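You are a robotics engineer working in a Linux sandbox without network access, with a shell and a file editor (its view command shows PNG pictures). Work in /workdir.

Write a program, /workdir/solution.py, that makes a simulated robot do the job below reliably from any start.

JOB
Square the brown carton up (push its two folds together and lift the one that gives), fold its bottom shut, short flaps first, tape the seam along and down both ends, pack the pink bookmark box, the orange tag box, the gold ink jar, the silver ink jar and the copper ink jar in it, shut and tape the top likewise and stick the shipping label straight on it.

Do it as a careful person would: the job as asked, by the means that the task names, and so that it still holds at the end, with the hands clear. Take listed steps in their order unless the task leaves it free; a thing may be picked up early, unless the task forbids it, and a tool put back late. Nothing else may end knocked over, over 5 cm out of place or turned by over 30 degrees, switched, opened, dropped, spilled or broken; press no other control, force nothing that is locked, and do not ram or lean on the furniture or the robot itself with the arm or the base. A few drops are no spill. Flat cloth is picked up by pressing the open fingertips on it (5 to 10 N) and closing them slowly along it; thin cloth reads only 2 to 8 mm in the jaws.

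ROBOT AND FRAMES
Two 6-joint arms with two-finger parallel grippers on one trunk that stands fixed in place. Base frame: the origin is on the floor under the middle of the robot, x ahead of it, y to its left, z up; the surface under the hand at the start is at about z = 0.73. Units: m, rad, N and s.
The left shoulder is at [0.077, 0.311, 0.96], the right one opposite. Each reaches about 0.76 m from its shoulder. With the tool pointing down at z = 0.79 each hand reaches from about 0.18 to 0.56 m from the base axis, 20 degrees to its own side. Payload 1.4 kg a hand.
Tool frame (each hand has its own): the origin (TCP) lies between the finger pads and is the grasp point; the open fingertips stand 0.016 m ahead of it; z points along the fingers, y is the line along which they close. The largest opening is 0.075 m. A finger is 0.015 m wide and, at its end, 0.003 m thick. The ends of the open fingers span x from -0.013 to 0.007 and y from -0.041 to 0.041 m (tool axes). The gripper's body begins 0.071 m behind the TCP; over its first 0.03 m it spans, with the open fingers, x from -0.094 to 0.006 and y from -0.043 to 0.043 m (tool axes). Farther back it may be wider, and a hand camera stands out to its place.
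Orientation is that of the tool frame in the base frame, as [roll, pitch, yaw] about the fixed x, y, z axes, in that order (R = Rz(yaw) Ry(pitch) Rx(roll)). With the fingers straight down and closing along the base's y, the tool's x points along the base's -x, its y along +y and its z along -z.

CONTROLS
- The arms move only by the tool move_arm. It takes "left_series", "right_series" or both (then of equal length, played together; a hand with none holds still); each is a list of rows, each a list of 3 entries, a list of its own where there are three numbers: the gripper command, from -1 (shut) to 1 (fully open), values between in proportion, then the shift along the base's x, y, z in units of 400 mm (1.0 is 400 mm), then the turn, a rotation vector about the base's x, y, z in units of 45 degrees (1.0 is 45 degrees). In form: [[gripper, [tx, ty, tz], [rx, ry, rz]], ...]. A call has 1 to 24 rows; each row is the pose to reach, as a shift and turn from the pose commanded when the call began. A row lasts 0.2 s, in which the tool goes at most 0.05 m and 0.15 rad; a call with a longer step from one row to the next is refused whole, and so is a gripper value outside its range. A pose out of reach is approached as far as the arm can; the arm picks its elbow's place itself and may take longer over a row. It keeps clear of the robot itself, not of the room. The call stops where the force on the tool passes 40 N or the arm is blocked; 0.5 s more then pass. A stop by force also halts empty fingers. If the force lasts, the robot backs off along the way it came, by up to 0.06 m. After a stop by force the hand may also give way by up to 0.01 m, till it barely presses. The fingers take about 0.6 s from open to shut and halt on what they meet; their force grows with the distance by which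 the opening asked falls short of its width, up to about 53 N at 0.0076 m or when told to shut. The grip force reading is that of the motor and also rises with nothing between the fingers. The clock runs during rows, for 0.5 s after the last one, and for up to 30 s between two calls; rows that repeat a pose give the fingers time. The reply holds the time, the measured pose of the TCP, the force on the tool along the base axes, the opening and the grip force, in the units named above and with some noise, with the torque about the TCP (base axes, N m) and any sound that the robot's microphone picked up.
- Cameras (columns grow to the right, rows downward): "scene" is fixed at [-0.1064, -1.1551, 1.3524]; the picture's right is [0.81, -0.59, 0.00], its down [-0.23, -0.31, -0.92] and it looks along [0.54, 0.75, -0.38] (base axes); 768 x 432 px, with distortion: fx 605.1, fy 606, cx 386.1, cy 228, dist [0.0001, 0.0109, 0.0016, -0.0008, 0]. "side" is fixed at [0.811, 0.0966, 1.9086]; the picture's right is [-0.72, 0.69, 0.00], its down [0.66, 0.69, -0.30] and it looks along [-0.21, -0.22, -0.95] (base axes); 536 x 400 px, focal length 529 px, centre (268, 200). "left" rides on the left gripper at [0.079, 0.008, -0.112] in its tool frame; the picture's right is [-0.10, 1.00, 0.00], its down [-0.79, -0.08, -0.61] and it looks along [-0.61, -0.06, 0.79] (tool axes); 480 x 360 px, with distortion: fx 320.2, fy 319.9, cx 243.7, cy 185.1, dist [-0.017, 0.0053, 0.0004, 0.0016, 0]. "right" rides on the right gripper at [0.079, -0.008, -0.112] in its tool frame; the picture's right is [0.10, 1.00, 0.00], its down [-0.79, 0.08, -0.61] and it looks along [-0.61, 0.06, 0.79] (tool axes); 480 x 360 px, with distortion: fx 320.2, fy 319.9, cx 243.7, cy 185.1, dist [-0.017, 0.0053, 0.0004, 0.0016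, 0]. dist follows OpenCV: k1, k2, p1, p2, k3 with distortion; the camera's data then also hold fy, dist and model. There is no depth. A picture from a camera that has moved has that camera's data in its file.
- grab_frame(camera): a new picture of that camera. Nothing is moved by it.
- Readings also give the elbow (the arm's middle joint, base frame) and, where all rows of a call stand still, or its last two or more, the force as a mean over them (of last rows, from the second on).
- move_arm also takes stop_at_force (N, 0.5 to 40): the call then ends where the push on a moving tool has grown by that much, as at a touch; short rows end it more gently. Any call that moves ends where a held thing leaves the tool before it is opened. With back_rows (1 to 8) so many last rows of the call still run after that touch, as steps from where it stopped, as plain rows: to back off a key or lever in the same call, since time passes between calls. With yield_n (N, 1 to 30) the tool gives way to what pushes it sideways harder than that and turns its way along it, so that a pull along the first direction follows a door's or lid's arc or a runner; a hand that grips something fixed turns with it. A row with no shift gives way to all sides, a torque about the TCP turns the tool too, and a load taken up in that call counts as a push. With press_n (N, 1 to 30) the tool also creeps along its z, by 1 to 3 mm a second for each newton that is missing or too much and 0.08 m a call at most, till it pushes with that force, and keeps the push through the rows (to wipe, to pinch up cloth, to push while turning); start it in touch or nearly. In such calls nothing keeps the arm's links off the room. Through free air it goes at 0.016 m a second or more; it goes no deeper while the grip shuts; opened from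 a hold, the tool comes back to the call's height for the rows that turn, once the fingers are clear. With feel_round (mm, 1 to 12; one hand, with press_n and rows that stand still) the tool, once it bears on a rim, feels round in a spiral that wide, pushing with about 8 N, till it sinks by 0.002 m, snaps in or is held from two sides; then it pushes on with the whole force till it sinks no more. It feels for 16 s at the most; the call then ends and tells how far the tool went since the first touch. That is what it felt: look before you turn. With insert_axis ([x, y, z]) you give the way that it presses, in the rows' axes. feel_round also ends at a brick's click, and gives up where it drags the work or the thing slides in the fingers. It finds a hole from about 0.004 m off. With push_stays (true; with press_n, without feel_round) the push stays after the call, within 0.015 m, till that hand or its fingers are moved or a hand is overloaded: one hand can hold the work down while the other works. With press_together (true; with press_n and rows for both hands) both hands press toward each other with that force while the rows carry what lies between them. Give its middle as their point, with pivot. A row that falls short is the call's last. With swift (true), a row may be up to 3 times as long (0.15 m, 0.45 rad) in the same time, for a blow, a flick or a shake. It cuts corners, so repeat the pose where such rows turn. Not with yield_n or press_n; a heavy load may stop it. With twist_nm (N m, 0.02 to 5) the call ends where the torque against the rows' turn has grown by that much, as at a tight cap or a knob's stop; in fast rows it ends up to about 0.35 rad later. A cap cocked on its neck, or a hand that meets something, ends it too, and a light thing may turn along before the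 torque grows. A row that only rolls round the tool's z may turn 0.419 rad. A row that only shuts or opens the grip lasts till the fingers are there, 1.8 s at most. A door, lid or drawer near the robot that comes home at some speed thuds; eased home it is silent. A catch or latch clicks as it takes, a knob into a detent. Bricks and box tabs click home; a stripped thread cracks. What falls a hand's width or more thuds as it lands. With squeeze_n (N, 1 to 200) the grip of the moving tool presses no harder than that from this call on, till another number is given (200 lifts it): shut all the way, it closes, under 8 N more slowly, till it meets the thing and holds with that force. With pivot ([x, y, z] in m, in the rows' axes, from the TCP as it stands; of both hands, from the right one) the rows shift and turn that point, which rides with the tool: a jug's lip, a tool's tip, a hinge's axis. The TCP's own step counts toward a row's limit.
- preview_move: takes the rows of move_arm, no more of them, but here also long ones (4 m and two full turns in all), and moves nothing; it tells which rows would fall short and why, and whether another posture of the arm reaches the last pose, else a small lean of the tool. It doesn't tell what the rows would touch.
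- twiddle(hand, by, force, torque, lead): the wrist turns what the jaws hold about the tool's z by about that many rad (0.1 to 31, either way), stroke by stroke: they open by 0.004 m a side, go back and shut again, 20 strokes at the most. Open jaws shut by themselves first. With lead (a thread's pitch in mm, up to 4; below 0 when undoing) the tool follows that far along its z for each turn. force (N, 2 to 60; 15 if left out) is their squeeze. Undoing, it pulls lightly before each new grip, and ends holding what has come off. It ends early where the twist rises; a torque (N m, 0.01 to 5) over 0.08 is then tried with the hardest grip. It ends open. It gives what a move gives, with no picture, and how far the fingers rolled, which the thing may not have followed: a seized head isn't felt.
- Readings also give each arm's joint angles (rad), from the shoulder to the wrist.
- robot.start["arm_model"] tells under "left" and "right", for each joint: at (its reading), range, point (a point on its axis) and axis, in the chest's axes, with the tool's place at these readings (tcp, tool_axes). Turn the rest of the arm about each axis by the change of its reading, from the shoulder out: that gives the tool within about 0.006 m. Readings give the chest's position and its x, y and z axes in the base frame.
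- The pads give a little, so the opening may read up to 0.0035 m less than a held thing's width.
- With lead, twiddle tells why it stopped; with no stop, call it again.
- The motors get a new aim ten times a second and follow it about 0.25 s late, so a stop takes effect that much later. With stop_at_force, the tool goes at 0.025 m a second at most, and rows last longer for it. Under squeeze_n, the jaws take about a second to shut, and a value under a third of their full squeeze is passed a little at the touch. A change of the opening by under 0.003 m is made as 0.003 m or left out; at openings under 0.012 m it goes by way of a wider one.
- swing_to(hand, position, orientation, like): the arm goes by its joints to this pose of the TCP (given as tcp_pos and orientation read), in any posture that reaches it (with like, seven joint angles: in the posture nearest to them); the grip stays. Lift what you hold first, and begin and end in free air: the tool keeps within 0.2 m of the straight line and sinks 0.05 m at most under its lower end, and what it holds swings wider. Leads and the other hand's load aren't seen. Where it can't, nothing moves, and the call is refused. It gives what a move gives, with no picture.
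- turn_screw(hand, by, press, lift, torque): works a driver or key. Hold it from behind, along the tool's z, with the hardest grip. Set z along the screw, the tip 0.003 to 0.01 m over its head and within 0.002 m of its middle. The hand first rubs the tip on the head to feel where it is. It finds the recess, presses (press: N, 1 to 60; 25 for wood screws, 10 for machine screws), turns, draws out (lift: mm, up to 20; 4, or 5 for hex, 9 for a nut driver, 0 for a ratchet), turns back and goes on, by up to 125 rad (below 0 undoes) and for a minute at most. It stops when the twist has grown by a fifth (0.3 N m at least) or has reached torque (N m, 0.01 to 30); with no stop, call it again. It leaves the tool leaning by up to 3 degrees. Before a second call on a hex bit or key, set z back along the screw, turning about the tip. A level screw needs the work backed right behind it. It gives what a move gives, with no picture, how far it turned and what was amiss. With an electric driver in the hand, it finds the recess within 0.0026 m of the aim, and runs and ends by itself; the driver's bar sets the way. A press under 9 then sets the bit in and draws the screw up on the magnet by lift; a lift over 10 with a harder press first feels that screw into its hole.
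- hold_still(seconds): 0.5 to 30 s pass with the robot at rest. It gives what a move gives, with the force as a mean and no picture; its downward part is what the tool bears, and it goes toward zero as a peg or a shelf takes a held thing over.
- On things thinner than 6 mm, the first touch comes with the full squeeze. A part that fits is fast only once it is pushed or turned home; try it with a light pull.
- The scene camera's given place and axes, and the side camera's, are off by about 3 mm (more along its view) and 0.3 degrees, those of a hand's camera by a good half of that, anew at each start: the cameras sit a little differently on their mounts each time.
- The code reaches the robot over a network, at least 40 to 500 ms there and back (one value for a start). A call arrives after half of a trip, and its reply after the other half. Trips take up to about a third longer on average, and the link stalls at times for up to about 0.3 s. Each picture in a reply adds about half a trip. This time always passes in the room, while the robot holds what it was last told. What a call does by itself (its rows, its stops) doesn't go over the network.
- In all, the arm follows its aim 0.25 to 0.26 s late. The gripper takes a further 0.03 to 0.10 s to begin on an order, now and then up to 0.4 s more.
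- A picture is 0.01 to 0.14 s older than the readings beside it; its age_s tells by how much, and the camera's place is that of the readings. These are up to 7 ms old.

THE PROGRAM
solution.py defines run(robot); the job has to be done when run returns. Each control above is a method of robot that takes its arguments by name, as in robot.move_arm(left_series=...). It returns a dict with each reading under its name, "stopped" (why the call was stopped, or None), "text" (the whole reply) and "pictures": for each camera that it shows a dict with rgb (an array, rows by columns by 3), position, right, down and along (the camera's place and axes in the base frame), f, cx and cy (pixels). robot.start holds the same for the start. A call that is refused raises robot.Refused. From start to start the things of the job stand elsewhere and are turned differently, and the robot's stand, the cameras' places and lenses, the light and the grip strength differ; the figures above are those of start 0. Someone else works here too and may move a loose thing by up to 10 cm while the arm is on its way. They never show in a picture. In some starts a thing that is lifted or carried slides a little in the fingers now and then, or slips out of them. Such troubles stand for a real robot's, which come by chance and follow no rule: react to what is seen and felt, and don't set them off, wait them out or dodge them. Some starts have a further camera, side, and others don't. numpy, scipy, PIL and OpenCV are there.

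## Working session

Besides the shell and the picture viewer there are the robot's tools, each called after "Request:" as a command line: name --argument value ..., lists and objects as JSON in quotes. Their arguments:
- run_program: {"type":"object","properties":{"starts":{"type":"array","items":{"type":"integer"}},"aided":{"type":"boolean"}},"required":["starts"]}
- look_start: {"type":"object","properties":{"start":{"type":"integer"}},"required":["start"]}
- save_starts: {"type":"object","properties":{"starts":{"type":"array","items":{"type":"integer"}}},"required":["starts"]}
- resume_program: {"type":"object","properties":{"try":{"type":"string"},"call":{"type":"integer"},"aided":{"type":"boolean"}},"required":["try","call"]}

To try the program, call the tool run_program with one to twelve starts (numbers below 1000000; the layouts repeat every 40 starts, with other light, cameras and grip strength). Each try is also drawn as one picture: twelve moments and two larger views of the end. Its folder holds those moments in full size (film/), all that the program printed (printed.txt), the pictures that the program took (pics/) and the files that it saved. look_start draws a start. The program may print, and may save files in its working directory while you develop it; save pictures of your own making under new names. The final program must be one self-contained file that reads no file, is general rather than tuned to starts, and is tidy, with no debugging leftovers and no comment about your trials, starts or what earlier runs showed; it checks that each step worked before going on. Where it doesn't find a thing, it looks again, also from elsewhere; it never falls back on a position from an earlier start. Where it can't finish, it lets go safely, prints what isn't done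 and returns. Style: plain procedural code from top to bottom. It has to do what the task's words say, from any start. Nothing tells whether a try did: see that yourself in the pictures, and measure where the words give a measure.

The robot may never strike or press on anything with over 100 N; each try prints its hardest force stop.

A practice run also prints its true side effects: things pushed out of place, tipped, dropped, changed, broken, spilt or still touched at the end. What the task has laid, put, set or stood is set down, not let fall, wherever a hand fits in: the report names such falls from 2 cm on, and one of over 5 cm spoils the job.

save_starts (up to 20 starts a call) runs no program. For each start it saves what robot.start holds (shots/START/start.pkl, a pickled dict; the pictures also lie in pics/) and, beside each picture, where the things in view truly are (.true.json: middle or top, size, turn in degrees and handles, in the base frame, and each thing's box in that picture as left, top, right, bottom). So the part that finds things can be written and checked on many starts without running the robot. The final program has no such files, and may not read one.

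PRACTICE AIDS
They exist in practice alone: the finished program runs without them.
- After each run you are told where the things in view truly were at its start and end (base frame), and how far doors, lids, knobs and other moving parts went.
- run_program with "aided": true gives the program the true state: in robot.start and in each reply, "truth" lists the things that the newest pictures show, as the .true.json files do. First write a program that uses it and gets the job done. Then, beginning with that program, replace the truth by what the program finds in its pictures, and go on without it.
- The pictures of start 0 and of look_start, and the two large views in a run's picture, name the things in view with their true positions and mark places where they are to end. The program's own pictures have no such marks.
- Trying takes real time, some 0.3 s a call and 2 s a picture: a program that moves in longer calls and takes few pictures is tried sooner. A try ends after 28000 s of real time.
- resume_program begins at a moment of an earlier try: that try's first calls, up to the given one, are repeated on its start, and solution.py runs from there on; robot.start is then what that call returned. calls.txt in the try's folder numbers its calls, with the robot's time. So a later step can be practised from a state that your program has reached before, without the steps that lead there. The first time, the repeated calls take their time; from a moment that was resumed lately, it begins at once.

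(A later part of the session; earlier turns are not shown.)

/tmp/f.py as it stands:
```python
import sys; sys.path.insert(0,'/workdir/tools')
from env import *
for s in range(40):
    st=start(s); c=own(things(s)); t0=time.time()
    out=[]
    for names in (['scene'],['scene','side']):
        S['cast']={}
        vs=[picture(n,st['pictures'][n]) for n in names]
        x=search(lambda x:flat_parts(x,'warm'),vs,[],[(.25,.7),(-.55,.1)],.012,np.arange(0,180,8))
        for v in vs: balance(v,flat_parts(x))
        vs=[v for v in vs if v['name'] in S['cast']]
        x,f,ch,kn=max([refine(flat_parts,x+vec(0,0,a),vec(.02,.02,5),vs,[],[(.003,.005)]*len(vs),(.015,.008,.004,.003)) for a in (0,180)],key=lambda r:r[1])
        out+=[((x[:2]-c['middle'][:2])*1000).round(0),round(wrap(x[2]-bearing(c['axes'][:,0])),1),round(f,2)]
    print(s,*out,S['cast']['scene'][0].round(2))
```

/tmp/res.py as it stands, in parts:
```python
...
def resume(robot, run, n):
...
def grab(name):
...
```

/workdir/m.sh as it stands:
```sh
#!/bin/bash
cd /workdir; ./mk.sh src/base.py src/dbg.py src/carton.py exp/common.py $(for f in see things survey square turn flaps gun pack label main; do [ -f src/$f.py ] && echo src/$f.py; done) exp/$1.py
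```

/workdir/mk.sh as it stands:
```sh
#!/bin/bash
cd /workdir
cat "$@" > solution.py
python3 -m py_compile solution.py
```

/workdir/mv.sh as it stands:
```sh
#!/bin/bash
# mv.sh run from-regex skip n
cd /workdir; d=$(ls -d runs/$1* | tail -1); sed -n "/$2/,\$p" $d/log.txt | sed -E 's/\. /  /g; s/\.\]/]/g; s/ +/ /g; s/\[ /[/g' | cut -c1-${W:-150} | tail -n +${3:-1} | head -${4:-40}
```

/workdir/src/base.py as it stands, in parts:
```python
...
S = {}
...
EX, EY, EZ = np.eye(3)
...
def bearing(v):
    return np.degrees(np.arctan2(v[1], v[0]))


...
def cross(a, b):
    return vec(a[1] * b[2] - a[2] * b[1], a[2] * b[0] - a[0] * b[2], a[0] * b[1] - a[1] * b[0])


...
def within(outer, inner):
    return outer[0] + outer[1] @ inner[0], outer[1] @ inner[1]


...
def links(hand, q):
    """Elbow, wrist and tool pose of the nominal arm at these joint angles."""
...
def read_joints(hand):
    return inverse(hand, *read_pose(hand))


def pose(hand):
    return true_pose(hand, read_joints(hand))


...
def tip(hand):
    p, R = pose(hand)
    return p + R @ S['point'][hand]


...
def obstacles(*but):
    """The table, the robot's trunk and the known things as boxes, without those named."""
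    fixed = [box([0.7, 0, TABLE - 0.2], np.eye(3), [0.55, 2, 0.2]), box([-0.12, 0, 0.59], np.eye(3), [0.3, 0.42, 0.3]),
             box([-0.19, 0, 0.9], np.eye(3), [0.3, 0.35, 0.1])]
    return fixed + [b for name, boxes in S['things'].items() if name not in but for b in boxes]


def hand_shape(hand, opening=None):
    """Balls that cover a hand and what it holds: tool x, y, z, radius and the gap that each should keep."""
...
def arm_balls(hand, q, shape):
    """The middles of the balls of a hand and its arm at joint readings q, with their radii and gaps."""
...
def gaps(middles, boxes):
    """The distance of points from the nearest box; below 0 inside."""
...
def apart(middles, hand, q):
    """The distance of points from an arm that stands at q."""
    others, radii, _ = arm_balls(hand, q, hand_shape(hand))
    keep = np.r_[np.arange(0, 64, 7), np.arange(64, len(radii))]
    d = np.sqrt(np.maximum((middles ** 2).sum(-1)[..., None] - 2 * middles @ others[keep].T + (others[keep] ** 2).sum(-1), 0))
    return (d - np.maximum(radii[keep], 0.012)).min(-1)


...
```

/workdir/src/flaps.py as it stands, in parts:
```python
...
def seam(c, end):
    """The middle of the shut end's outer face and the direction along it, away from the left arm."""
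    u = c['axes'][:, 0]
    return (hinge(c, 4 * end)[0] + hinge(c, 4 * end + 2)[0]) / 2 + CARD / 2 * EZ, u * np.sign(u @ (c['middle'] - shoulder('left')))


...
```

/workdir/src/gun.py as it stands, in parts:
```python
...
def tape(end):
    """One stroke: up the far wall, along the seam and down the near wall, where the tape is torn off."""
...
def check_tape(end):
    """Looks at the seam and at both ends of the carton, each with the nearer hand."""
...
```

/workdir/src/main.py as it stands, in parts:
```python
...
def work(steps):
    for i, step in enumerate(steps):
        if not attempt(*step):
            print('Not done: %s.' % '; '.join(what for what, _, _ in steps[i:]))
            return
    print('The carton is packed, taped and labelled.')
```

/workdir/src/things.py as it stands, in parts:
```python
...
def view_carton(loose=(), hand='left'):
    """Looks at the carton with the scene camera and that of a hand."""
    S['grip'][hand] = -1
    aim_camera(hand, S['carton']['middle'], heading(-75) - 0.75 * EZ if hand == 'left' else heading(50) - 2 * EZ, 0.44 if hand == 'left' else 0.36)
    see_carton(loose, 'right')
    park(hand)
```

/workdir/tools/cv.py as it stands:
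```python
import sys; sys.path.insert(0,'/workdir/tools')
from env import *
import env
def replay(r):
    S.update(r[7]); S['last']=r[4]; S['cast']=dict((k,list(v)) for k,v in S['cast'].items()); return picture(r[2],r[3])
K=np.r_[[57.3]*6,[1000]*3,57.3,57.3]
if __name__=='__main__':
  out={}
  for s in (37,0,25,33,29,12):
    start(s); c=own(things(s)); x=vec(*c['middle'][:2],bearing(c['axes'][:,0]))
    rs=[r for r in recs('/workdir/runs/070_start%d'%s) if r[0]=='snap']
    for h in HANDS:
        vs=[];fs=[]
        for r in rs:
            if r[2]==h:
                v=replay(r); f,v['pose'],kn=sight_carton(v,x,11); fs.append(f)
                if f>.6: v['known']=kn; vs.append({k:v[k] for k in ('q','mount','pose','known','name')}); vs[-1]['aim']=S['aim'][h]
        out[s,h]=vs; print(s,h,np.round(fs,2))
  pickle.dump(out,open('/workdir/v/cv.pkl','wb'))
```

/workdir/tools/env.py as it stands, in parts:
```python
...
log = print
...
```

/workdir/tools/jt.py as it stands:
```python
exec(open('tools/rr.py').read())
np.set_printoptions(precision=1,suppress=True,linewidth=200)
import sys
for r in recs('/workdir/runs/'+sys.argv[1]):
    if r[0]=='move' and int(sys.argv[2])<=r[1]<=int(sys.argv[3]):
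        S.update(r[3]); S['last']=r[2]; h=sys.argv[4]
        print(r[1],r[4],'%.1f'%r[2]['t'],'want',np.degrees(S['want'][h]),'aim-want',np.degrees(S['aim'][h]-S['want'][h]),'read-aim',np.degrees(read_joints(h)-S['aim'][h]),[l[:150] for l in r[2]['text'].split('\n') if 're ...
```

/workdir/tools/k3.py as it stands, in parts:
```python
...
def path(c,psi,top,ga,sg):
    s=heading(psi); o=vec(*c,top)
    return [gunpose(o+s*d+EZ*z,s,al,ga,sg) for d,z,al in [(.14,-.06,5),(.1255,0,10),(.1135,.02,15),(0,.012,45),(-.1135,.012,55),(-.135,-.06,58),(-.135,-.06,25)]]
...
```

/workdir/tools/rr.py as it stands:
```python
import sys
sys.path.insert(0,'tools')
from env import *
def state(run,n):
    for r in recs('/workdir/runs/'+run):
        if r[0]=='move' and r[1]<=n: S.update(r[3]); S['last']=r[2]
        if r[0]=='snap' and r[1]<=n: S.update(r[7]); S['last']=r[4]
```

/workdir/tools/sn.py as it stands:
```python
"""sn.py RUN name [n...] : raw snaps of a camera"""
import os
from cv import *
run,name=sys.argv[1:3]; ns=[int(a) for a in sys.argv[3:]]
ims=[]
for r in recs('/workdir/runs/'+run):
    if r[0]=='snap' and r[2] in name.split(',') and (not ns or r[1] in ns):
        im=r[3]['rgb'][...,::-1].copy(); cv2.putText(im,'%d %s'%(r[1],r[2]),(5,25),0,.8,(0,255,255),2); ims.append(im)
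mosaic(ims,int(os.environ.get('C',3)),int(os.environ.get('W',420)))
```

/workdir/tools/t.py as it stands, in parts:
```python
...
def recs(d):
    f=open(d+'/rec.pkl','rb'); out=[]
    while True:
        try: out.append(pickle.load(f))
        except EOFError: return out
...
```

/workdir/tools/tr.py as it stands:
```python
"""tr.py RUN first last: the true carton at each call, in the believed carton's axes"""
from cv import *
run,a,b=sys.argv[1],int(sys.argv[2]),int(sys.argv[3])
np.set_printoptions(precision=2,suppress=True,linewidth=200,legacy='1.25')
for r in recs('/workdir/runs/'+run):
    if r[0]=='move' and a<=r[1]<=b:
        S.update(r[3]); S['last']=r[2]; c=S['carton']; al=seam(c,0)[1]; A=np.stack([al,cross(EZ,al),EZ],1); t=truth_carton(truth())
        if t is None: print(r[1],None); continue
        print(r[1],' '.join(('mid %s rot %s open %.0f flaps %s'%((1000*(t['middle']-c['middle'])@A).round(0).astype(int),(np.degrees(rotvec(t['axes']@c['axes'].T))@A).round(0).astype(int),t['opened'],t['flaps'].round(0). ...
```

```bash
cd /workdir && cat > exp/x1.py <<'E'


TRIES = 1


def rest():
    tape(1)
    view_carton()
    check_tape(1)


def run(robot):
    resume(robot, '115_start332', 826)
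    work([('taping', rest, ())])
E
./m.sh x1; head -3 runs/115_start332/calls.txt | cut -c1-150; grep -n -E "^ *(825|826|827)[ :.]" runs/115_start332/calls.txt | cut -c1-150; tail -2 runs/115_start332/calls.txt | cut -c1-150
```

```text
1 2.5 s move_arm
2 5.6 s move_arm
3 5.8 s grab_frame
825:825 1677.6 s grab_frame
826:826 1680.6 s hold_still
827:827 1686.2 s move_arm
1026 2074.6 s move_arm
1027 2075.9 s move_arm
```

Request:
resume_program --try "115_start332" --call 826 --aided true

```text
start 332: the program ran to its end; ended at 1840 s after 81 calls; force stops 0; side effects: none; picture: runs/116_start332/film.png
truly, at the start (base frame, m): brown carton middle [0.498, -0.062, 0.732], turned -77.0 degrees; pink bookmark box middle [0.433, 0.177, 0.746], turned -86.0 degrees; brown carton inside top [0.454, -0.072, 0.808], turned -77.0 degrees; orange tag box middle [0.518, 0.182, 0.75], turned -86.0 degrees; gold ink jar middle [0.592, 0.251, 0.754], turned -86.0 degrees; silver ink jar middle [0.596, 0.188, 0.754], turned -86.0 degrees; copper ink jar middle [0.6, 0.124, 0.754], turned -86.0 degrees; shipping label middle [0.707, 0.145, 0.805], turned -105.0 degrees; brown carton left bottom flap middle [0.407, -0.047, 0.738], turned to 0.0 degrees (shut 90.0, open 0.0); brown carton front bottom flap middle [0.411, -0.082, 0.732], turned to 0.0 degrees (shut 90.0, open 0.0); brown carton back bottom flap middle [0.445, -0.228, 0.741], turned to 0.0 degrees (shut 90.0, open 0.0); brown carton left wall middle [0.49, -0.028, 0.738], turned to 2.0 degrees (shut 90.0, open 0.0); brown carton right bottom flap middle [0.457, -0.262, 0.734], turned to -0.0 degrees (shut 90.0, open 0.0); brown carton back wall middle [0.532, -0.208, 0.741], turned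 to 178.0 degrees (shut 90.0, open 0.0); brown carton right wall middle [0.54, -0.243, 0.734], turned to 2.0 degrees (shut 90.0, open 0.0); brown carton left top flap middle [0.573, -0.009, 0.738], turned to 0.0 degrees (shut 90.0, open 0.0)
truly, at the end (base frame, m): brown carton middle [0.49, -0.139, 0.782], turned -48.0 degrees; pink bookmark box middle [0.472, -0.179, 0.749], turned -49.0 degrees; shipping label middle [0.707, 0.145, 0.805], turned -105.0 degrees; brown carton back top flap middle [0.406, -0.218, 0.833], turned to 90.0 degrees (shut 90.0, open 0.0); brown carton right top flap middle [0.482, -0.246, 0.829], turned to 89.9 degrees (shut 90.0, open 0.0); brown carton back wall middle [0.378, -0.244, 0.782], turned to 91.2 degrees (shut 90.0, open 0.0); red tape gun middle [0.425, -0.601, 0.759], turned 46.0 degrees; brown carton right wall middle [0.509, -0.274, 0.782], turned to 88.8 degrees (shut 90.0, open 0.0); brown carton front top flap middle [0.461, -0.164, 0.833], turned to 90.3 degrees (shut 90.0, open 0.0); order tray middle [0.513, 0.182, 0.735], turned -86.0 degrees; brown carton left top flap middle [0.385, -0.136, 0.828], turned to 92.1 degrees (shut 90.0, open 0.0); brown carton back bottom flap middle [0.406, -0.218, 0.732], turned to 90.0 degrees (shut 90.0, open 0.0); brown carton right bottom flap middle [0.482, -0.246, 0.735], turned to 89.7 degrees (shut 90.0, open 0.0); brown carton left wall middle [0.359, -0.108, 0.782], turned to 88.8 degrees (shut 90.0, open 0.0); brown carton front bottom flap middle [0.461, -0.164, 0.732], turned to 90.0 degrees (shut 90.0, open 0.0)
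truly, parts that move: brown carton left bottom flap turns from 90 (shut) to 0 (open) degrees: 0 at the start, 0 to 89.7 on the way, 89.7 at the end; brown carton front bottom flap turns from 90 (shut) to 0 (open) degrees: 0 at the start, 0 to 90 on the way, 90 at the end; brown carton back bottom flap turns from 90 (shut) to 0 (open) degrees: 0 at the start, 0 to 90 on the way, 90 at the end; brown carton left wall turns from 90 (shut) to 0 (open) degrees: 2 at the start, 2 to 88.8 on the way, 88.8 at the end; brown carton right bottom flap turns from 90 (shut) to 0 (open) degrees: -0 at the start, -0 to 89.7 on the way, 89.7 at the end; brown carton back wall turns from 90 (shut) to 0 (open) degrees: 178 at the start, 91.2 to 178 on the way, 91.2 at the end; brown carton right wall turns from 90 (shut) to 0 (open) degrees: 2 at the start, 2 to 88.8 on the way, 88.8 at the end; brown carton left top flap turns from 90 (shut) to 0 (open) degrees: 0 at the start, 0 to 99 on the way, 92.1 at the end
While taping: the tape does not run down both ends.
Not done: taping.
```

```bash
cd /workdir && W=150 ./mv.sh 116 'MARK steady' 1 50
```

```text
MARK steady 863
 #864 r [414 -162 847] e [-4 -4 1] F [2 0 4] w21.7/57 
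 ! heard: rip
 off 143 [1 -6 1]
 #865 r [398 -147 847] e [-0 -11 1] F [0 0 5] w21.7/57 
 ! heard: rip
 off 173 [8 -7 1]
 #866 r [382 -129 848] e [0 -11 2] F [1 -0 3] w21.7/57 
 ! heard: rip
 off 198 [9 -7 2]
 #867 r [377 -120 849] e [2 -9 3] F [-0 -3 -1] w21.7/57 
 edge -18 past -26 sunk -3 False
 #868 r [373 -111 849] e [1 -4 3] F [-0 -3 -3] w21.7/57 
 edge -13 past -17 sunk -3 False
 #869 r [371 -109 849] e [2 -6 3] F [0 -2 -2] w21.7/57 
 edge -9 past -14 sunk -3 False
 #870 r [368 -103 849] e [1 -2 3] F [1 -4 -2] w21.7/57 
 edge -4 past -7 sunk -3 True
 #871 r [361 -95 843] e [-2 2 -3] F [0 -2 -3] w21.7/57 
 edge 0 past 3 sunk 3 True
 #872 r [356 -92 838] e [-4 2 -8] F [0 -3 -5] w21.7/57 
 edge 5 past 9 sunk 8 True
 #873 r [364 -84 836] e [6 7 11] F [1 0 -2] w21.7/56 
 near 0.009 [-1 9 11] F [0 1 -2]
 #874 r [364 -89 827] e [7 2 13] F [-2 4 -2] w21.7/57 
 near 0.012 [4 6 13] F [-4 1 -2]
 #875 r [364 -89 819] e [7 1 13] F [-4 3 -3] w21.7/57 
 near 0.018 [4 6 13] F [-5 -1 -3]
 #876 r [364 -89 810] e [7 2 13] F [-4 4 -1] w21.7/57 
 near 0.027 [3 6 13] F [-6 -1 -1]
 #877 r [364 -89 801] e [7 2 15] F [-4 5 -1] w21.7/57 
 near 0.038 [3 6 15] F [-6 0 -1]
 #878 r [364 -89 788] e [7 2 15] F [-3 5 -1] w21.7/56 
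 near 0.05 [3 6 15] F [-5 1 -1]
 #879 r [362 -85 788] e [8 3 16] F [-0 -2 -3] w21.7/57 
 #880 r [331 -50 801] e [7 4 14] F [1 -3 -3] w21.7/57 
 #881 r [332 -49 889] e [8 5 12] F [0 -1 -6] w21.7/57 
 ! heard: snap
 #882 l [448 -108 856] e [2 4 -14] F [0 0 -3] w0.0/41 
heard ripripripripripripripsnap
travel left 0.008 [0.017 0.068]
 #883 l [385 358 992] e [0 0 2] F [3 -1 2] w0.0/42 
travel right 0.003 [0.014 0.013]
 #884 r [673 -362 910] e [262 273 127] F [-2 -0 -3] w21.7/57 
 #885 r [412 -639 796] e [1 -5 13] F [-4 6 -4] w21.7/57 
 #886 r [410 -638 768] e [-1 -4 13] F [1 0 -3] w21.7/57 
 #887 r [409 -637 751] e [-2 -3 8] F [0 0 1] w21.7/57 
 #888 r [409 -636 750] e [-2 -2 7] F [0 -1 1] w49.9/0 
 #889 r [410 -636 803] e [-1 -2 5] F [-0 -0 -0] w49.9/0 
aim left 0.0 [0.23 -0.77 -0.59] 0.44
```

```bash
cd /workdir && grep -n "tape " runs/116_start332/log.txt; C=2 W=480 python3 tools/sn.py 116_start332 left,right | tail -5
```

```text
126:  tape wall right [True, True]
132:  tape wall left [False, False]
133:TROUBLE 901 the tape does not run down both ends
```

View /workdir/v/a.png

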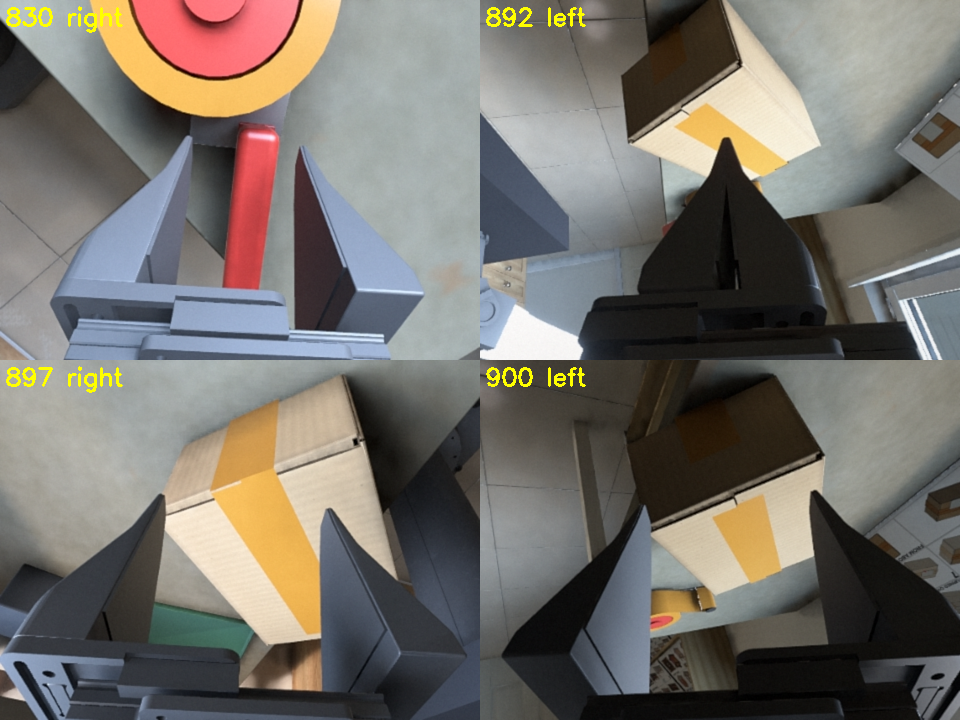

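```bash
cd /workdir && W=110 ./mv.sh 113_start331 'MARK steady' 1 42; grep -h "^heard" runs/113*/log.txt | sed 's/rip/r/g' | sort | uniq -c
```

```text
MARK steady 432
 #433 r [400 -197 920] e [-1 -3 -0] F [3 0 4] w21.7/52 
 ! heard: rip
 off 143 [1 -3 -0]
 #434 r [380 -176 921] e [1 -3 1] F [2 1 5] w21.7/52 
 ! heard: rip
 off 173 [2 -2 1]
 #435 r [364 -161 922] e [4 -5 2] F [-1 -1 4] w21.7/52 
 ! heard: rip
 off 198 [6 -1 2]
 #436 r [356 -156 922] e [2 -6 2] F [0 0 2] w21.7/52 
 ! heard: rip
 edge -18 past -23 sunk -2 False
 #437 r [354 -154 922] e [3 -7 2] F [1 -1 -0] w21.7/52 
 edge -13 past -20 sunk -2 False
 #438 r [350 -151 922] e [3 -8 2] F [2 -3 -2] w21.7/52 
 edge -9 past -16 sunk -2 False
 #439 r [347 -147 922] e [2 -6 2] F [2 -4 -2] w21.7/52 
 edge -4 past -11 sunk -2 False
 #440 r [344 -144 922] e [3 -7 2] F [2 -3 -2] w21.7/52 
 edge 0 past -7 sunk -2 True
 #441 r [330 -135 907] e [-7 -0 -13] F [-1 -2 -5] w21.7/52 
 edge 5 past 10 sunk 13 True
 #442 r [334 -140 899] e [-0 -8 0] F [-2 2 -3] w21.7/52 
 ! heard: rip
 near 0.009 [6 -6 0] F [-3 -0 -3]
 #443 r [336 -140 894] e [2 -9 1] F [-3 2 -3] w21.7/52 
 near 0.015 [7 -5 1] F [-4 -1 -3]
 #444 r [335 -141 885] e [1 -10 2] F [-2 2 -2] w21.7/52 
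 ! heard: rip
 near 0.025 [7 -6 2] F [-3 -0 -2]
 #445 r [335 -141 875] e [1 -10 4] F [-2 3 -3] w21.7/52 
 near 0.037 [7 -7 4] F [-3 1 -3]
 #446 r [335 -142 863] e [1 -11 5] F [-2 2 -2] w21.7/52 
 ! heard: rip
 near 0.05 [8 -7 5] F [-3 -0 -2]
 #447 r [332 -136 858] e [1 -7 -0] F [0 -3 -4] w21.7/52 
 #448 r [297 -97 873] e [-0 1 0] F [2 -2 -4] w21.7/52 
 #449 r [297 -96 964] e [-0 2 1] F [1 -1 -7] w21.7/52 
 ! heard: snap
 #450 l [427 -144 945] e [3 1 2] F [-3 2 -2] w0.0/23 
heard ripripripripripripripripripripripripsnap
      1 heard rrrrrr, rrrrrrrsnap
      1 heard rrrrrrrrrrr, snap, rsnap
      1 heard rrrrrrrrrrrr, snap, rsnap
      1 heard rrrrrrrrrrrrrrrsnap
      4 heard rrrrrrrrrrrrrsnap
      7 heard rrrrrrrrrrrrsnap
      4 heard rrrrrrrrrrrsnap
      1 heard rsnaprrrsnap
```

```bash
cd /workdir && W=110 ./mv.sh 116 'STEP taping' 1 62 | grep -v "edge "; python3 tools/jt.py 116_start332 866 876 right
```

```text
STEP taping 826 1680.6
travel right 0.0 [0.023 0.016]
 #827 r [482 -528 880] e [71 106 82] F [-3 3 -1] w49.9/0 
 #828 r [409 -635 809] e [-2 -1 11] F [-3 6 -0] w49.9/0 
 #829 r [408 -628 788] e [-3 7 -10] F [3 -4 -2] w49.9/0 
 fit gun [0.449 -0.5711 43.505 ] found 0.86 doubt 1.7 [('right', 1245)] ERR 1 1 -0
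 #831 r [407 -638 759] e [-1 6 1] F [-2 4 0] w49.9/0 
 #832 r [408 -640 748] e [0 4 5] F [-1 1 1] w49.9/0 
 #833 r [411 -645 744] e [3 -1 1] F [-1 2 2] w49.9/0 
 #834 r [411 -645 744] e [3 -1 1] F [-3 6 2] w21.7/56 
 #835 r [411 -643 776] e [3 1 -7] F [0 0 -5] w21.7/57 
travel right 0.001 [0.013 0.037]
 #836 r [497 -325 878] e [-58 -14 93] F [1 0 -5] w21.7/57 
 #837 r [560 -308 799] e [6 3 14] F [-5 2 -5] w21.7/57 
 #838 r [544 -293 783] e [2 3 8] F [-4 2 -5] w21.7/57 
 #839 r [550 -296 779] e [9 1 5] F [-4 3 -4] w21.7/56 
 #840 r [532 -278 772] e [4 4 -4] F [4 -3 -4] w21.7/57 
 #841 r [528 -271 786] e [7 3 1] F [8 -7 -4] w21.7/57 
 ! heard: rip
 off 4 [2 8 1]
 #842 r [528 -271 801] e [7 3 1] F [4 -4 -6] w21.7/57 
 ! heard: rip
 off 19 [2 7 1]
 #843 r [528 -271 812] e [7 3 1] F [4 -5 -7] w21.7/57 
 off 31 [2 7 1]
 #844 r [528 -271 820] e [7 3 3] F [7 -5 -5] w21.7/57 
 ! heard: rip
 #845 r [528 -271 822] e [7 3 -0] F [3 -4 -7] w21.7/57 
 #846 r [529 -274 825] e [8 1 -1] F [2 -1 -7] w21.7/57 
 #847 r [529 -273 828] e [8 1 -3] F [2 -2 -7] w21.7/57 
 #848 r [528 -271 835] e [7 4 -0] F [2 -1 -5] w21.7/57 
 #849 r [525 -269 840] e [4 5 -0] F [1 -1 -6] w21.7/57 
 #850 r [522 -268 844] e [1 6 -1] F [1 -0 -6] w21.7/56 
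 #851 r [502 -255 846] e [-19 19 -3] F [-0 0 -7] w21.7/57 
 #852 r [503 -252 844] e [-8 6 -2] F [3 -1 0] w21.7/57 
 ! heard: rip
 off 7 [-10 -1 -2]
 #853 r [502 -252 844] e [-2 -0 -2] F [3 -1 3] w21.7/57 
 off 16 [-1 -2 -2]
 #854 r [490 -242 845] e [-2 -4 -1] F [2 -1 3] w21.7/57 
 off 35 [2 -4 -1]
 #855 r [469 -219 845] e [1 -8 -1] F [4 -1 2] w21.7/57 
 ! heard: rip
 off 70 [6 -5 -1]
 #856 r [438 -187 845] e [-1 -7 -1] F [4 -1 3] w21.7/57 
 ! heard: rip
 off 113 [4 -5 -1]
 #857 l [384 -116 853] e [-7 1 -13] F [1 -1 -1] w51.3/0 
bear left cost 1.4
travel left 0.001 [0.016 0.031]
 #858 l [478 -95 898] e [32 17 24] F [-6 3 -0] w0.0/42 
 #859 l [445 -114 879] e [-1 -2 5] F [-4 2 1] w0.0/42 
 #860 l [446 -112 877] e [-0 -0 3] F [1 0 2] w0.0/42 
 #861 l [445 -112 843] e [-1 -0 -0] F [1 -0 2] w0.0/42 
866 ['right'] 1755.9 want [ 66.6 -15.9 147.  -21.2 -38.  -30.8] aim-want [0.4 1.5 1.5 0.3 0.4 2.1] read-aim [ 0.4 -1.1 -0.9 -0.4 -2.2 -4. ] []
867 ['right'] 1757.3 want [ 70.1 -13.1 146.5 -23.1 -41.9 -31.4] aim-want [ 0.4  1.  -0.8 -1.6 -0.7  0.4] read-aim [ 0.3 -0.5  1.5  1.  -0.5 -2.7] []
868 ['right'] 1758.4 want [ 71.  -12.6 146.1 -22.9 -42.7 -31. ] aim-want [ 0.4  1.  -1.1 -0.7 -0.7  1.7] read-aim [ 0.4 -0.4  1.4  0.  -0.5 -3.3] []
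869 ['right'] 1759.6 want [ 71.9 -12.  145.5 -22.6 -43.5 -30.5] aim-want [ 0.4  1.  -1.1  0.3 -0.7  2.1] read-aim [ 0.2 -0.4  1.5 -1.1 -0.5 -3.8] []
870 ['right'] 1760.7 want [ 72.7 -11.5 145.  -22.3 -44.4 -30.1] aim-want [ 0.4  0.9 -1.2  0.1 -0.9  1.7] read-aim [ 0.2 -0.4  1.4 -0.9  0.1 -3.1] []
871 ['right'] 1761.9 want [ 73.6 -10.9 144.5 -22.  -45.1 -29.6] aim-want [ 0.4  0.9 -1.2  0.1 -0.9  1.7] read-aim [ 0.3  0.1  1.5 -1.1  0.3 -1.6] []
872 ['right'] 1763.0 want [ 74.4 -10.3 143.9 -21.7 -45.9 -29.2] aim-want [ 0.4  0.9 -1.2  0.1 -0.9  1.7] read-aim [ 0.3  0.2  2.  -1.1  0.9 -1.3] []
873 ['right'] 1764.6 want [ 76.5  -4.3 146.4 -29.9 -48.5 -30.2] aim-want [ 0.4  0.1 -0.  -3.7 -2.9 -3.2] read-aim [ 0.1  0.2  0.2 -0.   2.4  0.2] []
874 ['right'] 1766.2 want [ 77.8   0.2 147.5 -35.6 -50.3 -31.8] aim-want [-0.9  0.4  0.9  0.5 -8.5 -8. ] read-aim [ 1.3 -0.5 -0.3 -4.2  7.9  4.2] []
875 ['right'] 1767.6 want [ 79.    4.5 148.1 -40.6 -52.  -33.5] aim-want [-0.9  0.5  1.1  0.7 -8.5 -8. ] read-aim [ 1.3 -0.4 -0.3 -4.7  8.   3.8] []
876 ['right'] 1768.8 want [ 79.6   8.  148.7 -44.7 -52.9 -34.4] aim-want [-0.9  0.5  1.1  0.8 -8.4 -7.9] read-aim [ 1.2 -0.7 -0.3 -4.7  8.3  3.7] []
```

```bash
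cd /workdir && cat tools/rr.py | head -30; cat > tools/nw.py <<'E'
import sys,re,pickle,numpy as np
sys.path.insert(0,'tools')
exec(open('tools/rr.py').read())
for run in sys.argv[1:]:
    L=open('runs/%s/log.txt'%run).read().split('\n')
    ns=[];n=None;rip=False
    for l in L:
        m=re.match(r'\s+#(\d+) r',l)
        if m: n=int(m.group(1)); rip=''
        if 'heard:' in l: rip=('r' if 'rip' in l else '')+('S' if 'snap' in l else '')
        if ' near ' in l: ns.append((n,l.split()[1],rip))
    R={}
    f=open('runs/%s/rec.pkl'%run,'rb')
    while True:
        try: r=pickle.load(f)
        except EOFError: break
        if r[0]=='move' and r[1] in [x[0] for x in ns]: R[r[1]]=r
    row=[]
    for n,d,rip in ns:
        r=R[n]; S.update(r[3]); S['last']=r[2]
        p,G=within(pose('right'),S['hold'])
        along=seam(S['carton'],0)[1]; ac=cross(EZ,along)
        lean=np.degrees(np.arctan2(G[:,0]@along,-G[2,0]))
        ax=G[:,2]*np.sign(G[:,2]@ac)
        row.append('%.0f/%.0f/%.0f%s'%(lean,np.degrees(ax@along),np.degrees(ax[2]),rip))
        if d=='0.05': print(run,n,' '.join(row),'yaw %.0f'%bearing(along)); row=[]
E
./m.sh full; python3 tools/nw.py 116_start332 115_start332 $(ls runs | grep ^113)
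```

```text
import sys
sys.path.insert(0,'tools')
from env import *
def state(run,n):
    for r in recs('/workdir/runs/'+run):
        if r[0]=='move' and r[1]<=n: S.update(r[3]); S['last']=r[2]
        if r[0]=='snap' and r[1]<=n: S.update(r[7]); S['last']=r[4]
116_start332 878 50/-1/2 53/-1/1 55/-1/1 56/-1/1 56/-1/2 56/-1/2 yaw -48
115_start332 879 60/4/-2rS 63/4/-2 65/5/-2 67/6/-2 70/6/-2 yaw -48
115_start332 998 52/-1/0r 55/-1/1 56/-1/1 56/-1/1 56/-1/1 yaw -48
113_start320 332 51/1/-1r 54/1/-1 55/1/-1r 56/1/-0 56/1/-0r yaw -41
113_start320 750 51/0/-1r 54/0/-1r 55/-0/-1 55/-0/-0 55/-0/-0 yaw -45
113_start320 859 52/0/-2r 55/0/-1 56/0/-1r 56/0/-1 56/0/-1rS yaw -48
113_start321 482 52/0/-2r 55/0/-2 56/0/-2r 56/0/-1 56/0/-1r yaw -44
113_start321 1078 51/0/-2r 54/-0/-1r 55/-0/-2 55/0/-2 55/0/-1r yaw -40
113_start324 320 52/1/-1r 55/1/-1r 56/1/-1r 56/1/-1 56/1/-1r yaw -43
113_start324 414 51/1/-1r 54/1/-1 56/1/-1r 55/1/-1 56/1/-1r yaw -41
113_start324 506 51/1/-1r 54/1/-1r 55/1/-1 55/0/-1r 55/0/-1 yaw -41
113_start325 321 52/1/-2 55/0/-2r 56/0/-1r 56/0/-1 56/1/-1r yaw -45
113_start327 303 50/0/-1r 53/-0/-1 54/-0/-1r 55/-0/-0 55/-0/-0r yaw -47
113_start327 729 51/-0/-2r 54/-0/-2r 55/-0/-1 55/-0/-1 55/-0/-1r yaw -47
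113_start329 336 51/1/-1r 54/0/-1r 55/0/-1 56/0/-1r 56/0/-1 yaw -40
113_start329 451 51/1/-1r 54/1/-1 55/1/-1 56/1/-1r 56/1/-0 yaw -42
113_start329 567 51/1/-1r 54/1/-1r 55/1/-1 55/1/-1r 55/1/-1 yaw -45
113_start329 720 52/1/-1r 55/1/-1 56/1/-1 56/1/-1r 56/1/-1 yaw -44
113_start331 446 51/1/-1r 54/1/-1 56/1/-1r 56/1/-1 56/1/-1r yaw -43
113_start331 853 52/1/-2 55/0/-1r 56/1/-1r 56/1/-1 56/1/-1rS yaw -51
113_start332 329 51/1/-1r 54/1/-1 55/1/-1r 55/1/-1 56/1/-1r yaw -45
113_start334 342 50/0/-0r 54/1/-0 54/0/-0r 55/1/0 55/1/0r yaw -46
113_start334 804 50/1/-1r 53/1/-0r 55/1/-0 55/1/-0r 55/1/0 yaw -44
```

```bash
cd /workdir && cat > /tmp/q.py <<'E'
exec(open('tools/rr.py').read())
for run,ns in (('116_start332',(872,874,876,878)),('115_start332',(994,998)),('113_start331',(442,446,853)),('113_start320',(859,)),('113_start327',(729,))):
  for n in ns:
    state(run,n)
    q=read_joints('right'); m,r,_=arm_balls('right',q,hand_shape('right'))
    fx=obstacles()[:3]
    d=[(gaps(m,[b])-r) for b in fx]
    a=apart(m,'left',read_joints('left'))-r
    c=gaps(m,S['things']['carton'])-r
    print(run,n,'table %.0f stand %.0f(%d) chest %.0f(%d) left %.0f(%d) carton %.0f(%d) of %d'%(1000*d[0].min(),1000*d[1].min(),d[1].argmin(),1000*d[2].min(),d[2].argmin(),1000*a.min(),a.argmin(),1000*c.min(),c.argmin(),len(r)),'wrist',(links('right',q)[1]*1000).round(0),'tip',(tip('right')*1000).round(0),'carton',(S['carton']['middle']*1000).round(0), 'Fl',np.round(S['last']['left_wrist_force']))
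E
python3 /tmp/q.py; python3 tools/tr.py 116_start332 820 900 | cut -c1-170 | head
```

```text
116_start332 872 table 94 stand 58(80) chest 24(84) left 56(88) carton -6(88) of 103 wrist [ 109. -114. 1088.] tip [356. -92. 838.] carton [ 433. -184.  783.] Fl [-3.  1. 12.]
116_start332 874 table 83 stand 32(80) chest -15(84) left 51(89) carton -11(87) of 103 wrist [ 101. -104. 1047.] tip [364. -89. 827.] carton [ 433. -184.  783.] Fl [-3.  1. 11.]
116_start332 876 table 66 stand 9(80) chest -41(84) left 55(88) carton -11(87) of 103 wrist [  96.  -98. 1019.] tip [364. -89. 810.] carton [ 433. -184.  783.] Fl [-3.  1. 12.]
116_start332 878 table 43 stand -15(80) chest -61(85) left 55(86) carton -11(87) of 103 wrist [ 95. -96. 994.] tip [364. -89. 788.] carton [ 433. -184.  783.] Fl [-2.  2. 12.]
115_start332 994 table 91 stand 49(80) chest 6(84) left 24(86) carton -8(88) of 103 wrist [ 115. -124. 1061.] tip [ 380. -113.  835.] carton [ 452. -209.  783.] Fl [ 1. -1. 10.]
115_start332 998 table 56 stand 6(80) chest -49(85) left 39(86) carton -8(88) of 103 wrist [ 107. -116. 1004.] tip [ 381. -112.  800.] carton [ 452. -209.  783.] Fl [ 1. -2. 12.]
113_start331 442 table 155 stand 109(86) chest 38(80) left 28(86) carton -12(88) of 103 wrist [  86. -157. 1141.] tip [ 334. -140.  899.] carton [ 418. -219.  857.] Fl [ 2. -1.  9.]
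113_start331 446 table 119 stand 66(80) chest 6(83) left 25(86) carton -14(88) of 103 wrist [  78. -147. 1084.] tip [ 335. -142.  863.] carton [ 418. -219.  857.] Fl [ 1. -1. 10.]
113_start331 853 table 41 stand -5(80) chest -54(85) left 38(86) carton -12(88) of 103 wrist [ 115.  -96. 1006.] tip [ 369. -131.  785.] carton [ 442. -221.  783.] Fl [ 0.  0. 11.]
113_start320 859 table 44 stand 3(80) chest -50(85) left 48(86) carton -11(88) of 103 wrist [122. -93. 999.] tip [ 378. -107.  788.] carton [ 455. -196.  783.] Fl [-0. -0. 12.]
113_start327 729 table 39 stand -11(80) chest -53(85) left 13(86) carton -10(87) of 103 wrist [ 107.  -90. 1004.] tip [ 360. -111.  784.] carton [ 438. -199.  783.] Fl [ 0. -0. 11.]
827 mid [ 5 -5 0] rot [0 0 0] open 89 flaps [90 90 90 90 90 92 88 90]  rx [-0.8  0.6  0.1] lx [-0.7 -0.  -0.7]
828 mid [ 5 -5 0] rot [0 0 0] open 89 flaps [90 90 90 90 90 92 88 90]  rx [-0.1  0.9  0.4] lx [-0.7 -0.  -0.7]
829 mid [ 5 -5 0] rot [0 0 0] open 89 flaps [90 90 90 90 90 92 88 90]  rx [-0.   0.9  0.4] lx [-0.7 -0.  -0.7]
831 mid [ 5 -5 0] rot [0 0 0] open 89 flaps [90 90 90 90 90 92 88 90]  rx [-0.   0.9  0.4] lx [-0.7 -0.  -0.7]
832 mid [ 5 -5 0] rot [0 0 0] open 89 flaps [90 90 90 90 90 92 88 90]  rx [-0.   0.9  0.4] lx [-0.7 -0.  -0.7]
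833 mid [ 5 -5 0] rot [0 0 0] open 89 flaps [90 90 90 90 90 92 88 90]  rx [-0.   0.9  0.4] lx [-0.7 -0.  -0.7]
834 mid [ 5 -5 0] rot [0 0 0] open 89 flaps [90 90 90 90 90 92 88 90]  rx [-0.   0.9  0.4] lx [-0.7 -0.  -0.7]
835 mid [ 5 -5 0] rot [0 0 0] open 89 flaps [90 90 90 90 90 92 88 90]  rx [-0.   0.9  0.4] lx [-0.7 -0.  -0.7]
836 mid [ 5 -5 0] rot [0 0 0] open 89 flaps [90 90 90 90 90 92 88 90]  rx [-0.9 -0.  -0.5] lx [-0.7 -0.  -0.7]
837 mid [ 5 -5 0] rot [0 0 0] open 89 flaps [90 90 90 90 90 92 88 90]  rx [-0.1 -0.3 -0.9] lx [-0.7 -0.  -0.7]
```

```bash
cd /workdir && ls runs/116_start332 runs/116_start332/film; sed -n 872,882p runs/116_start332/calls.txt; python3 - <<'E'
import pickle
f=open('/workdir/runs/116_start332/rec.pkl','rb')
while True:
    try: r=pickle.load(f)
    except EOFError: break
    if r[0]=='move' and r[1] in (876,): print(r[2]['text'][:900]); print([k for k in r[2]])
E
```

```text
runs/116_start332:
calls.txt
film
film.png
log.txt
pics
printed.txt
rec.pkl
solution.py

runs/116_start332/film:
00_1474s.png
01_1552s.png
02_1552s.png
03_1635s.png
04_1635s.png
05_1722s.png
06_1722s.png
07_1804s.png
08_1804s.png
09_1810s.png
10_1810s.png
11_1840s.png
872 1763.0 s move_arm
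873 1764.6 s move_arm
874 1766.2 s move_arm
875 1767.6 s move_arm
876 1768.8 s move_arm
877 1769.9 s move_arm
878 1771.3 s move_arm
879 1772.6 s move_arm
880 1774.9 s move_arm
881 1776.5 s move_arm
882 1778.6 s move_arm
t: 1768.8
left_tcp_pos: [0.4396, -0.1126, 0.8492]
left_orientation: [-2.96, -0.867, -2.208]
left_wrist_force: [-2.9, 1.2, 12.1]
left_torque: [-0.03, 0.0, -0.01]
left_gripper_width: 0.0
left_finger_force: 42.6
left_joint angles: [0.546, 1.194, 0.0, 0.867, 0.906, 0.703, 1.644]
left_elbow: [0.2873, 0.1619, 1.0572]
right_tcp_pos: [0.2661, 0.0074, 0.9372]
right_orientation: [-1.81, 0.62, -1.267]
right_wrist_force: [-4.3, 3.8, -1.3]
right_torque: [0.69, 0.85, -0.04]
right_gripper_width: 0.0217
right_finger_force: 56.7
right_joint angles: [1.396, 0.136, 0.0, 2.609, -0.848, 2.496, -0.672]
right_elbow: [0.0701, -0.2448, 1.222]
right joints allow a turn about the tool's z of: [2.967, -1.222]
chest position: [-0.0001, 0.0003, 0.96]
chest axes: [[1.0, 0.0, 0.0002], [0.0, 1.0, -0.0001], [-0.0002, 0.0001, 1.0]]
['stopped', 'text', 't', 'left_tcp_pos', 'left_orientation', 'left_wrist_force', 'left_torque', 'left_gripper_width', 'left_finger_force', 'left_joint angles', 'left_elbow', 'right_tcp_pos', 'right_orientation', 'right_wrist_force', 'right_torque', 'right_gripper_width', 'right_finger_force', 'right_joint angles', 'right_elbow', "right joints allow a turn about the tool's z of", 'chest position', 'chest axes', 'truth']
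```

```bash
cd /workdir && cat > exp/x1.py <<'E'


TRIES = 1
_roller_to = roller_to


def roller_to(place, lean, force, **kw):
    m = _roller_to(place, lean, force, **kw)
    if lean >= 45:
        grab('right'); grab('scene')
    return m


def rest():
    tape(1)
    view_carton()
    check_tape(1)


def run(robot):
    resume(robot, '115_start332', 826)
    work([('taping', rest, ())])
E
./m.sh x1
```

```text
(no output)
```

Request:
resume_program --try "115_start332" --call 826 --aided true

```text
start 332: the program ran to its end; ended at 1844 s after 109 calls; force stops 0; side effects: none; picture: runs/117_start332/film.png
truly, at the start (base frame, m): brown carton middle [0.498, -0.062, 0.732], turned -77.0 degrees; pink bookmark box middle [0.433, 0.177, 0.746], turned -86.0 degrees; brown carton inside top [0.454, -0.072, 0.808], turned -77.0 degrees; orange tag box middle [0.518, 0.182, 0.75], turned -86.0 degrees; gold ink jar middle [0.592, 0.251, 0.754], turned -86.0 degrees; silver ink jar middle [0.596, 0.188, 0.754], turned -86.0 degrees; copper ink jar middle [0.6, 0.124, 0.754], turned -86.0 degrees; shipping label middle [0.707, 0.145, 0.805], turned -105.0 degrees; brown carton left bottom flap middle [0.407, -0.047, 0.738], turned to 0.0 degrees (shut 90.0, open 0.0); brown carton front bottom flap middle [0.411, -0.082, 0.732], turned to 0.0 degrees (shut 90.0, open 0.0); brown carton back bottom flap middle [0.445, -0.228, 0.741], turned to 0.0 degrees (shut 90.0, open 0.0); brown carton left wall middle [0.49, -0.028, 0.738], turned to 2.0 degrees (shut 90.0, open 0.0); brown carton right bottom flap middle [0.457, -0.262, 0.734], turned to -0.0 degrees (shut 90.0, open 0.0); brown carton back wall middle [0.532, -0.208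, 0.741], turned to 178.0 degrees (shut 90.0, open 0.0); brown carton right wall middle [0.54, -0.243, 0.734], turned to 2.0 degrees (shut 90.0, open 0.0); brown carton left top flap middle [0.573, -0.009, 0.738], turned to 0.0 degrees (shut 90.0, open 0.0)
truly, at the end (base frame, m): brown carton middle [0.491, -0.139, 0.782], turned -48.0 degrees; shipping label middle [0.707, 0.145, 0.805], turned -105.0 degrees; brown carton back top flap middle [0.407, -0.219, 0.833], turned to 90.1 degrees (shut 90.0, open 0.0); brown carton right top flap middle [0.484, -0.247, 0.829], turned to 89.9 degrees (shut 90.0, open 0.0); brown carton back wall middle [0.379, -0.244, 0.782], turned to 91.2 degrees (shut 90.0, open 0.0); red tape gun middle [0.429, -0.606, 0.759], turned 48.0 degrees; brown carton right wall middle [0.51, -0.275, 0.782], turned to 88.8 degrees (shut 90.0, open 0.0); brown carton front top flap middle [0.462, -0.165, 0.833], turned to 90.2 degrees (shut 90.0, open 0.0); order tray middle [0.513, 0.182, 0.735], turned -86.0 degrees; brown carton left top flap middle [0.386, -0.137, 0.828], turned to 92.1 degrees (shut 90.0, open 0.0); brown carton back bottom flap middle [0.407, -0.219, 0.732], turned to 90.0 degrees (shut 90.0, open 0.0); brown carton left wall middle [0.36, -0.109, 0.782], turned to 88.8 degrees (shut 90.0, open 0.0)
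truly, parts that move: brown carton left bottom flap turns from 90 (shut) to 0 (open) degrees: 0 at the start, 0 to 0 on the way, 0 at the end; brown carton front bottom flap turns from 90 (shut) to 0 (open) degrees: 0 at the start, 0 to 0 on the way, 0 at the end; brown carton back bottom flap turns from 90 (shut) to 0 (open) degrees: 0 at the start, 0 to 90 on the way, 90 at the end; brown carton left wall turns from 90 (shut) to 0 (open) degrees: 2 at the start, 2 to 88.9 on the way, 88.8 at the end; brown carton right bottom flap turns from 90 (shut) to 0 (open) degrees: -0 at the start, -0 to 89.7 on the way, 89.7 at the end; brown carton back wall turns from 90 (shut) to 0 (open) degrees: 178 at the start, 91.2 to 178 on the way, 91.2 at the end; brown carton right wall turns from 90 (shut) to 0 (open) degrees: 2 at the start, 2 to 88.8 on the way, 88.8 at the end; brown carton left top flap turns from 90 (shut) to 0 (open) degrees: 0 at the start, 0 to 92.2 on the way, 92.1 at the end
While taping: the tape does not run down both ends.
Not done: taping.
```

```bash
cd /workdir && W=100 ./mv.sh 117 'MARK steady' 10 50 | grep -v "edge -1"; cat > /tmp/q.py <<'E'
import sys; sys.path.insert(0,'tools')
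exec(open('tools/rr.py').read())
import cv2
from cv import *
ims=[]
for r in recs('/workdir/runs/117_start332'):
    if r[0]=='snap' and r[2]=='right' and 866<r[1]<912:
        im=r[3]['rgb'].copy(); cv2.putText(im,str(r[1]),(5,25),0,0.8,(255,255,0),2); ims.append(cv2.resize(im,(320,240)))
print(len(ims))
ims=ims[-12:]
while len(ims)%4: ims.append(ims[0]*0)
cv2.imwrite('v/a.png',np.vstack([np.hstack(ims[i:i+4]) for i in range(0,len(ims),4)])[...,::-1])
E
python3 /tmp/q.py
```

```text
 off 198 [9 -9 1]
 #869 r [376 -122 852] e [0 -11 1] F [-1 -4 -2] w21.7/56 
 #872 r [373 -112 852] e [-0 -4 1] F [-0 -2 -2] w21.7/58 
 #875 r [370 -111 852] e [0 -7 1] F [0 -5 -2] w21.7/57 
 edge -9 past -15 sunk -1 False
 #878 r [367 -104 852] e [0 -4 2] F [0 -2 -2] w21.7/57 
 edge -4 past -7 sunk -2 True
 #881 r [364 -101 852] e [1 -3 1] F [-0 -3 -3] w21.7/58 
 edge 0 past -3 sunk -1 True
 #884 r [358 -94 847] e [-3 0 -4] F [-0 -2 -5] w21.7/58 
 edge 5 past 6 sunk 4 True
 #887 r [354 -91 842] e [-4 0 -9] F [0 -3 -5] w21.7/57 
 edge 9 past 12 sunk 9 True
 #890 r [360 -83 840] e [5 6 10] F [0 -0 -2] w21.7/57 
 near 0.009 [-1 8 10] F [0 -0 -2]
 #893 r [368 -89 847] e [13 -0 27] F [-4 3 2] w21.7/57 
 near 0.012 [9 9 27] F [-6 -1 2]
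 #896 r [371 -86 846] e [15 3 40] F [-6 4 4] w21.7/57 
 near 0.018 [8 13 40] F [-7 -2 4]
 #899 r [372 -85 845] e [16 4 49] F [-6 5 7] w21.7/58 
 near 0.027 [8 14 49] F [-8 -2 7]
 #902 r [374 -82 844] e [18 6 59] F [-8 6 8] w21.7/57 
 near 0.038 [8 18 59] F [-9 -2 8]
 #905 r [378 -80 844] e [22 9 70] F [-8 7 12] w21.7/58 
 near 0.05 [9 22 70] F [-10 -1 12]
 #908 r [361 -77 797] e [8 9 24] F [-1 -1 -3] w21.7/57 
 #911 r [331 -48 804] e [9 4 15] F [2 -4 -3] w21.7/57 
 ! heard: snap
 #912 r [330 -49 892] e [8 3 14] F [2 -1 -7] w21.7/57 
 #913 l [450 -109 857] e [4 3 -12] F [3 -1 -1] w0.0/42 
heard ripripripripripripripsnap
travel left 0.008 [0.016 0.068]
 #914 l [389 358 992] e [4 1 2] F [2 -0 1] w0.0/42 
travel right 0.003 [0.013 0.013]
 #915 r [671 -365 915] e [260 270 132] F [-6 1 -4] w21.7/57 
 #916 r [410 -640 795] e [-1 -6 12] F [-3 4 -4] w21.7/57 
 #917 r [410 -640 767] e [-1 -5 12] F [0 -0 -4] w21.7/57 
 #918 r [410 -637 753] e [-1 -2 10] F [-0 -0 0] w21.7/57 
 #919 r [410 -636 753] e [-1 -2 10] F [-1 1 1] w49.9/0 
 #920 r [411 -635 805] e [-0 -1 7] F [1 -0 -0] w49.9/0 
aim left 0.0 [0.23 -0.77 -0.59] 0.44
travel left 0.037 [0.068 0.067]
 #921 l [361 29 964] e [-3 -2 -2] F [-1 3 -1] w0.0/42 
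 see #923 0 ['sc', 'le'] found 0.82 [438 -185 783] yaw 132 open 90 [90 90 90 90 90 90 90 90] ERR [3 
travel left 0.037 [0.067 0.068]
 #924 l [385 359 988] e [-0 1 -2] F [3 -0 1] w0.0/42 
aim right 2.0 [-0.07 0.56 -0.83] 0.2295
travel right 0.006 [0.016 0.053]
15
```

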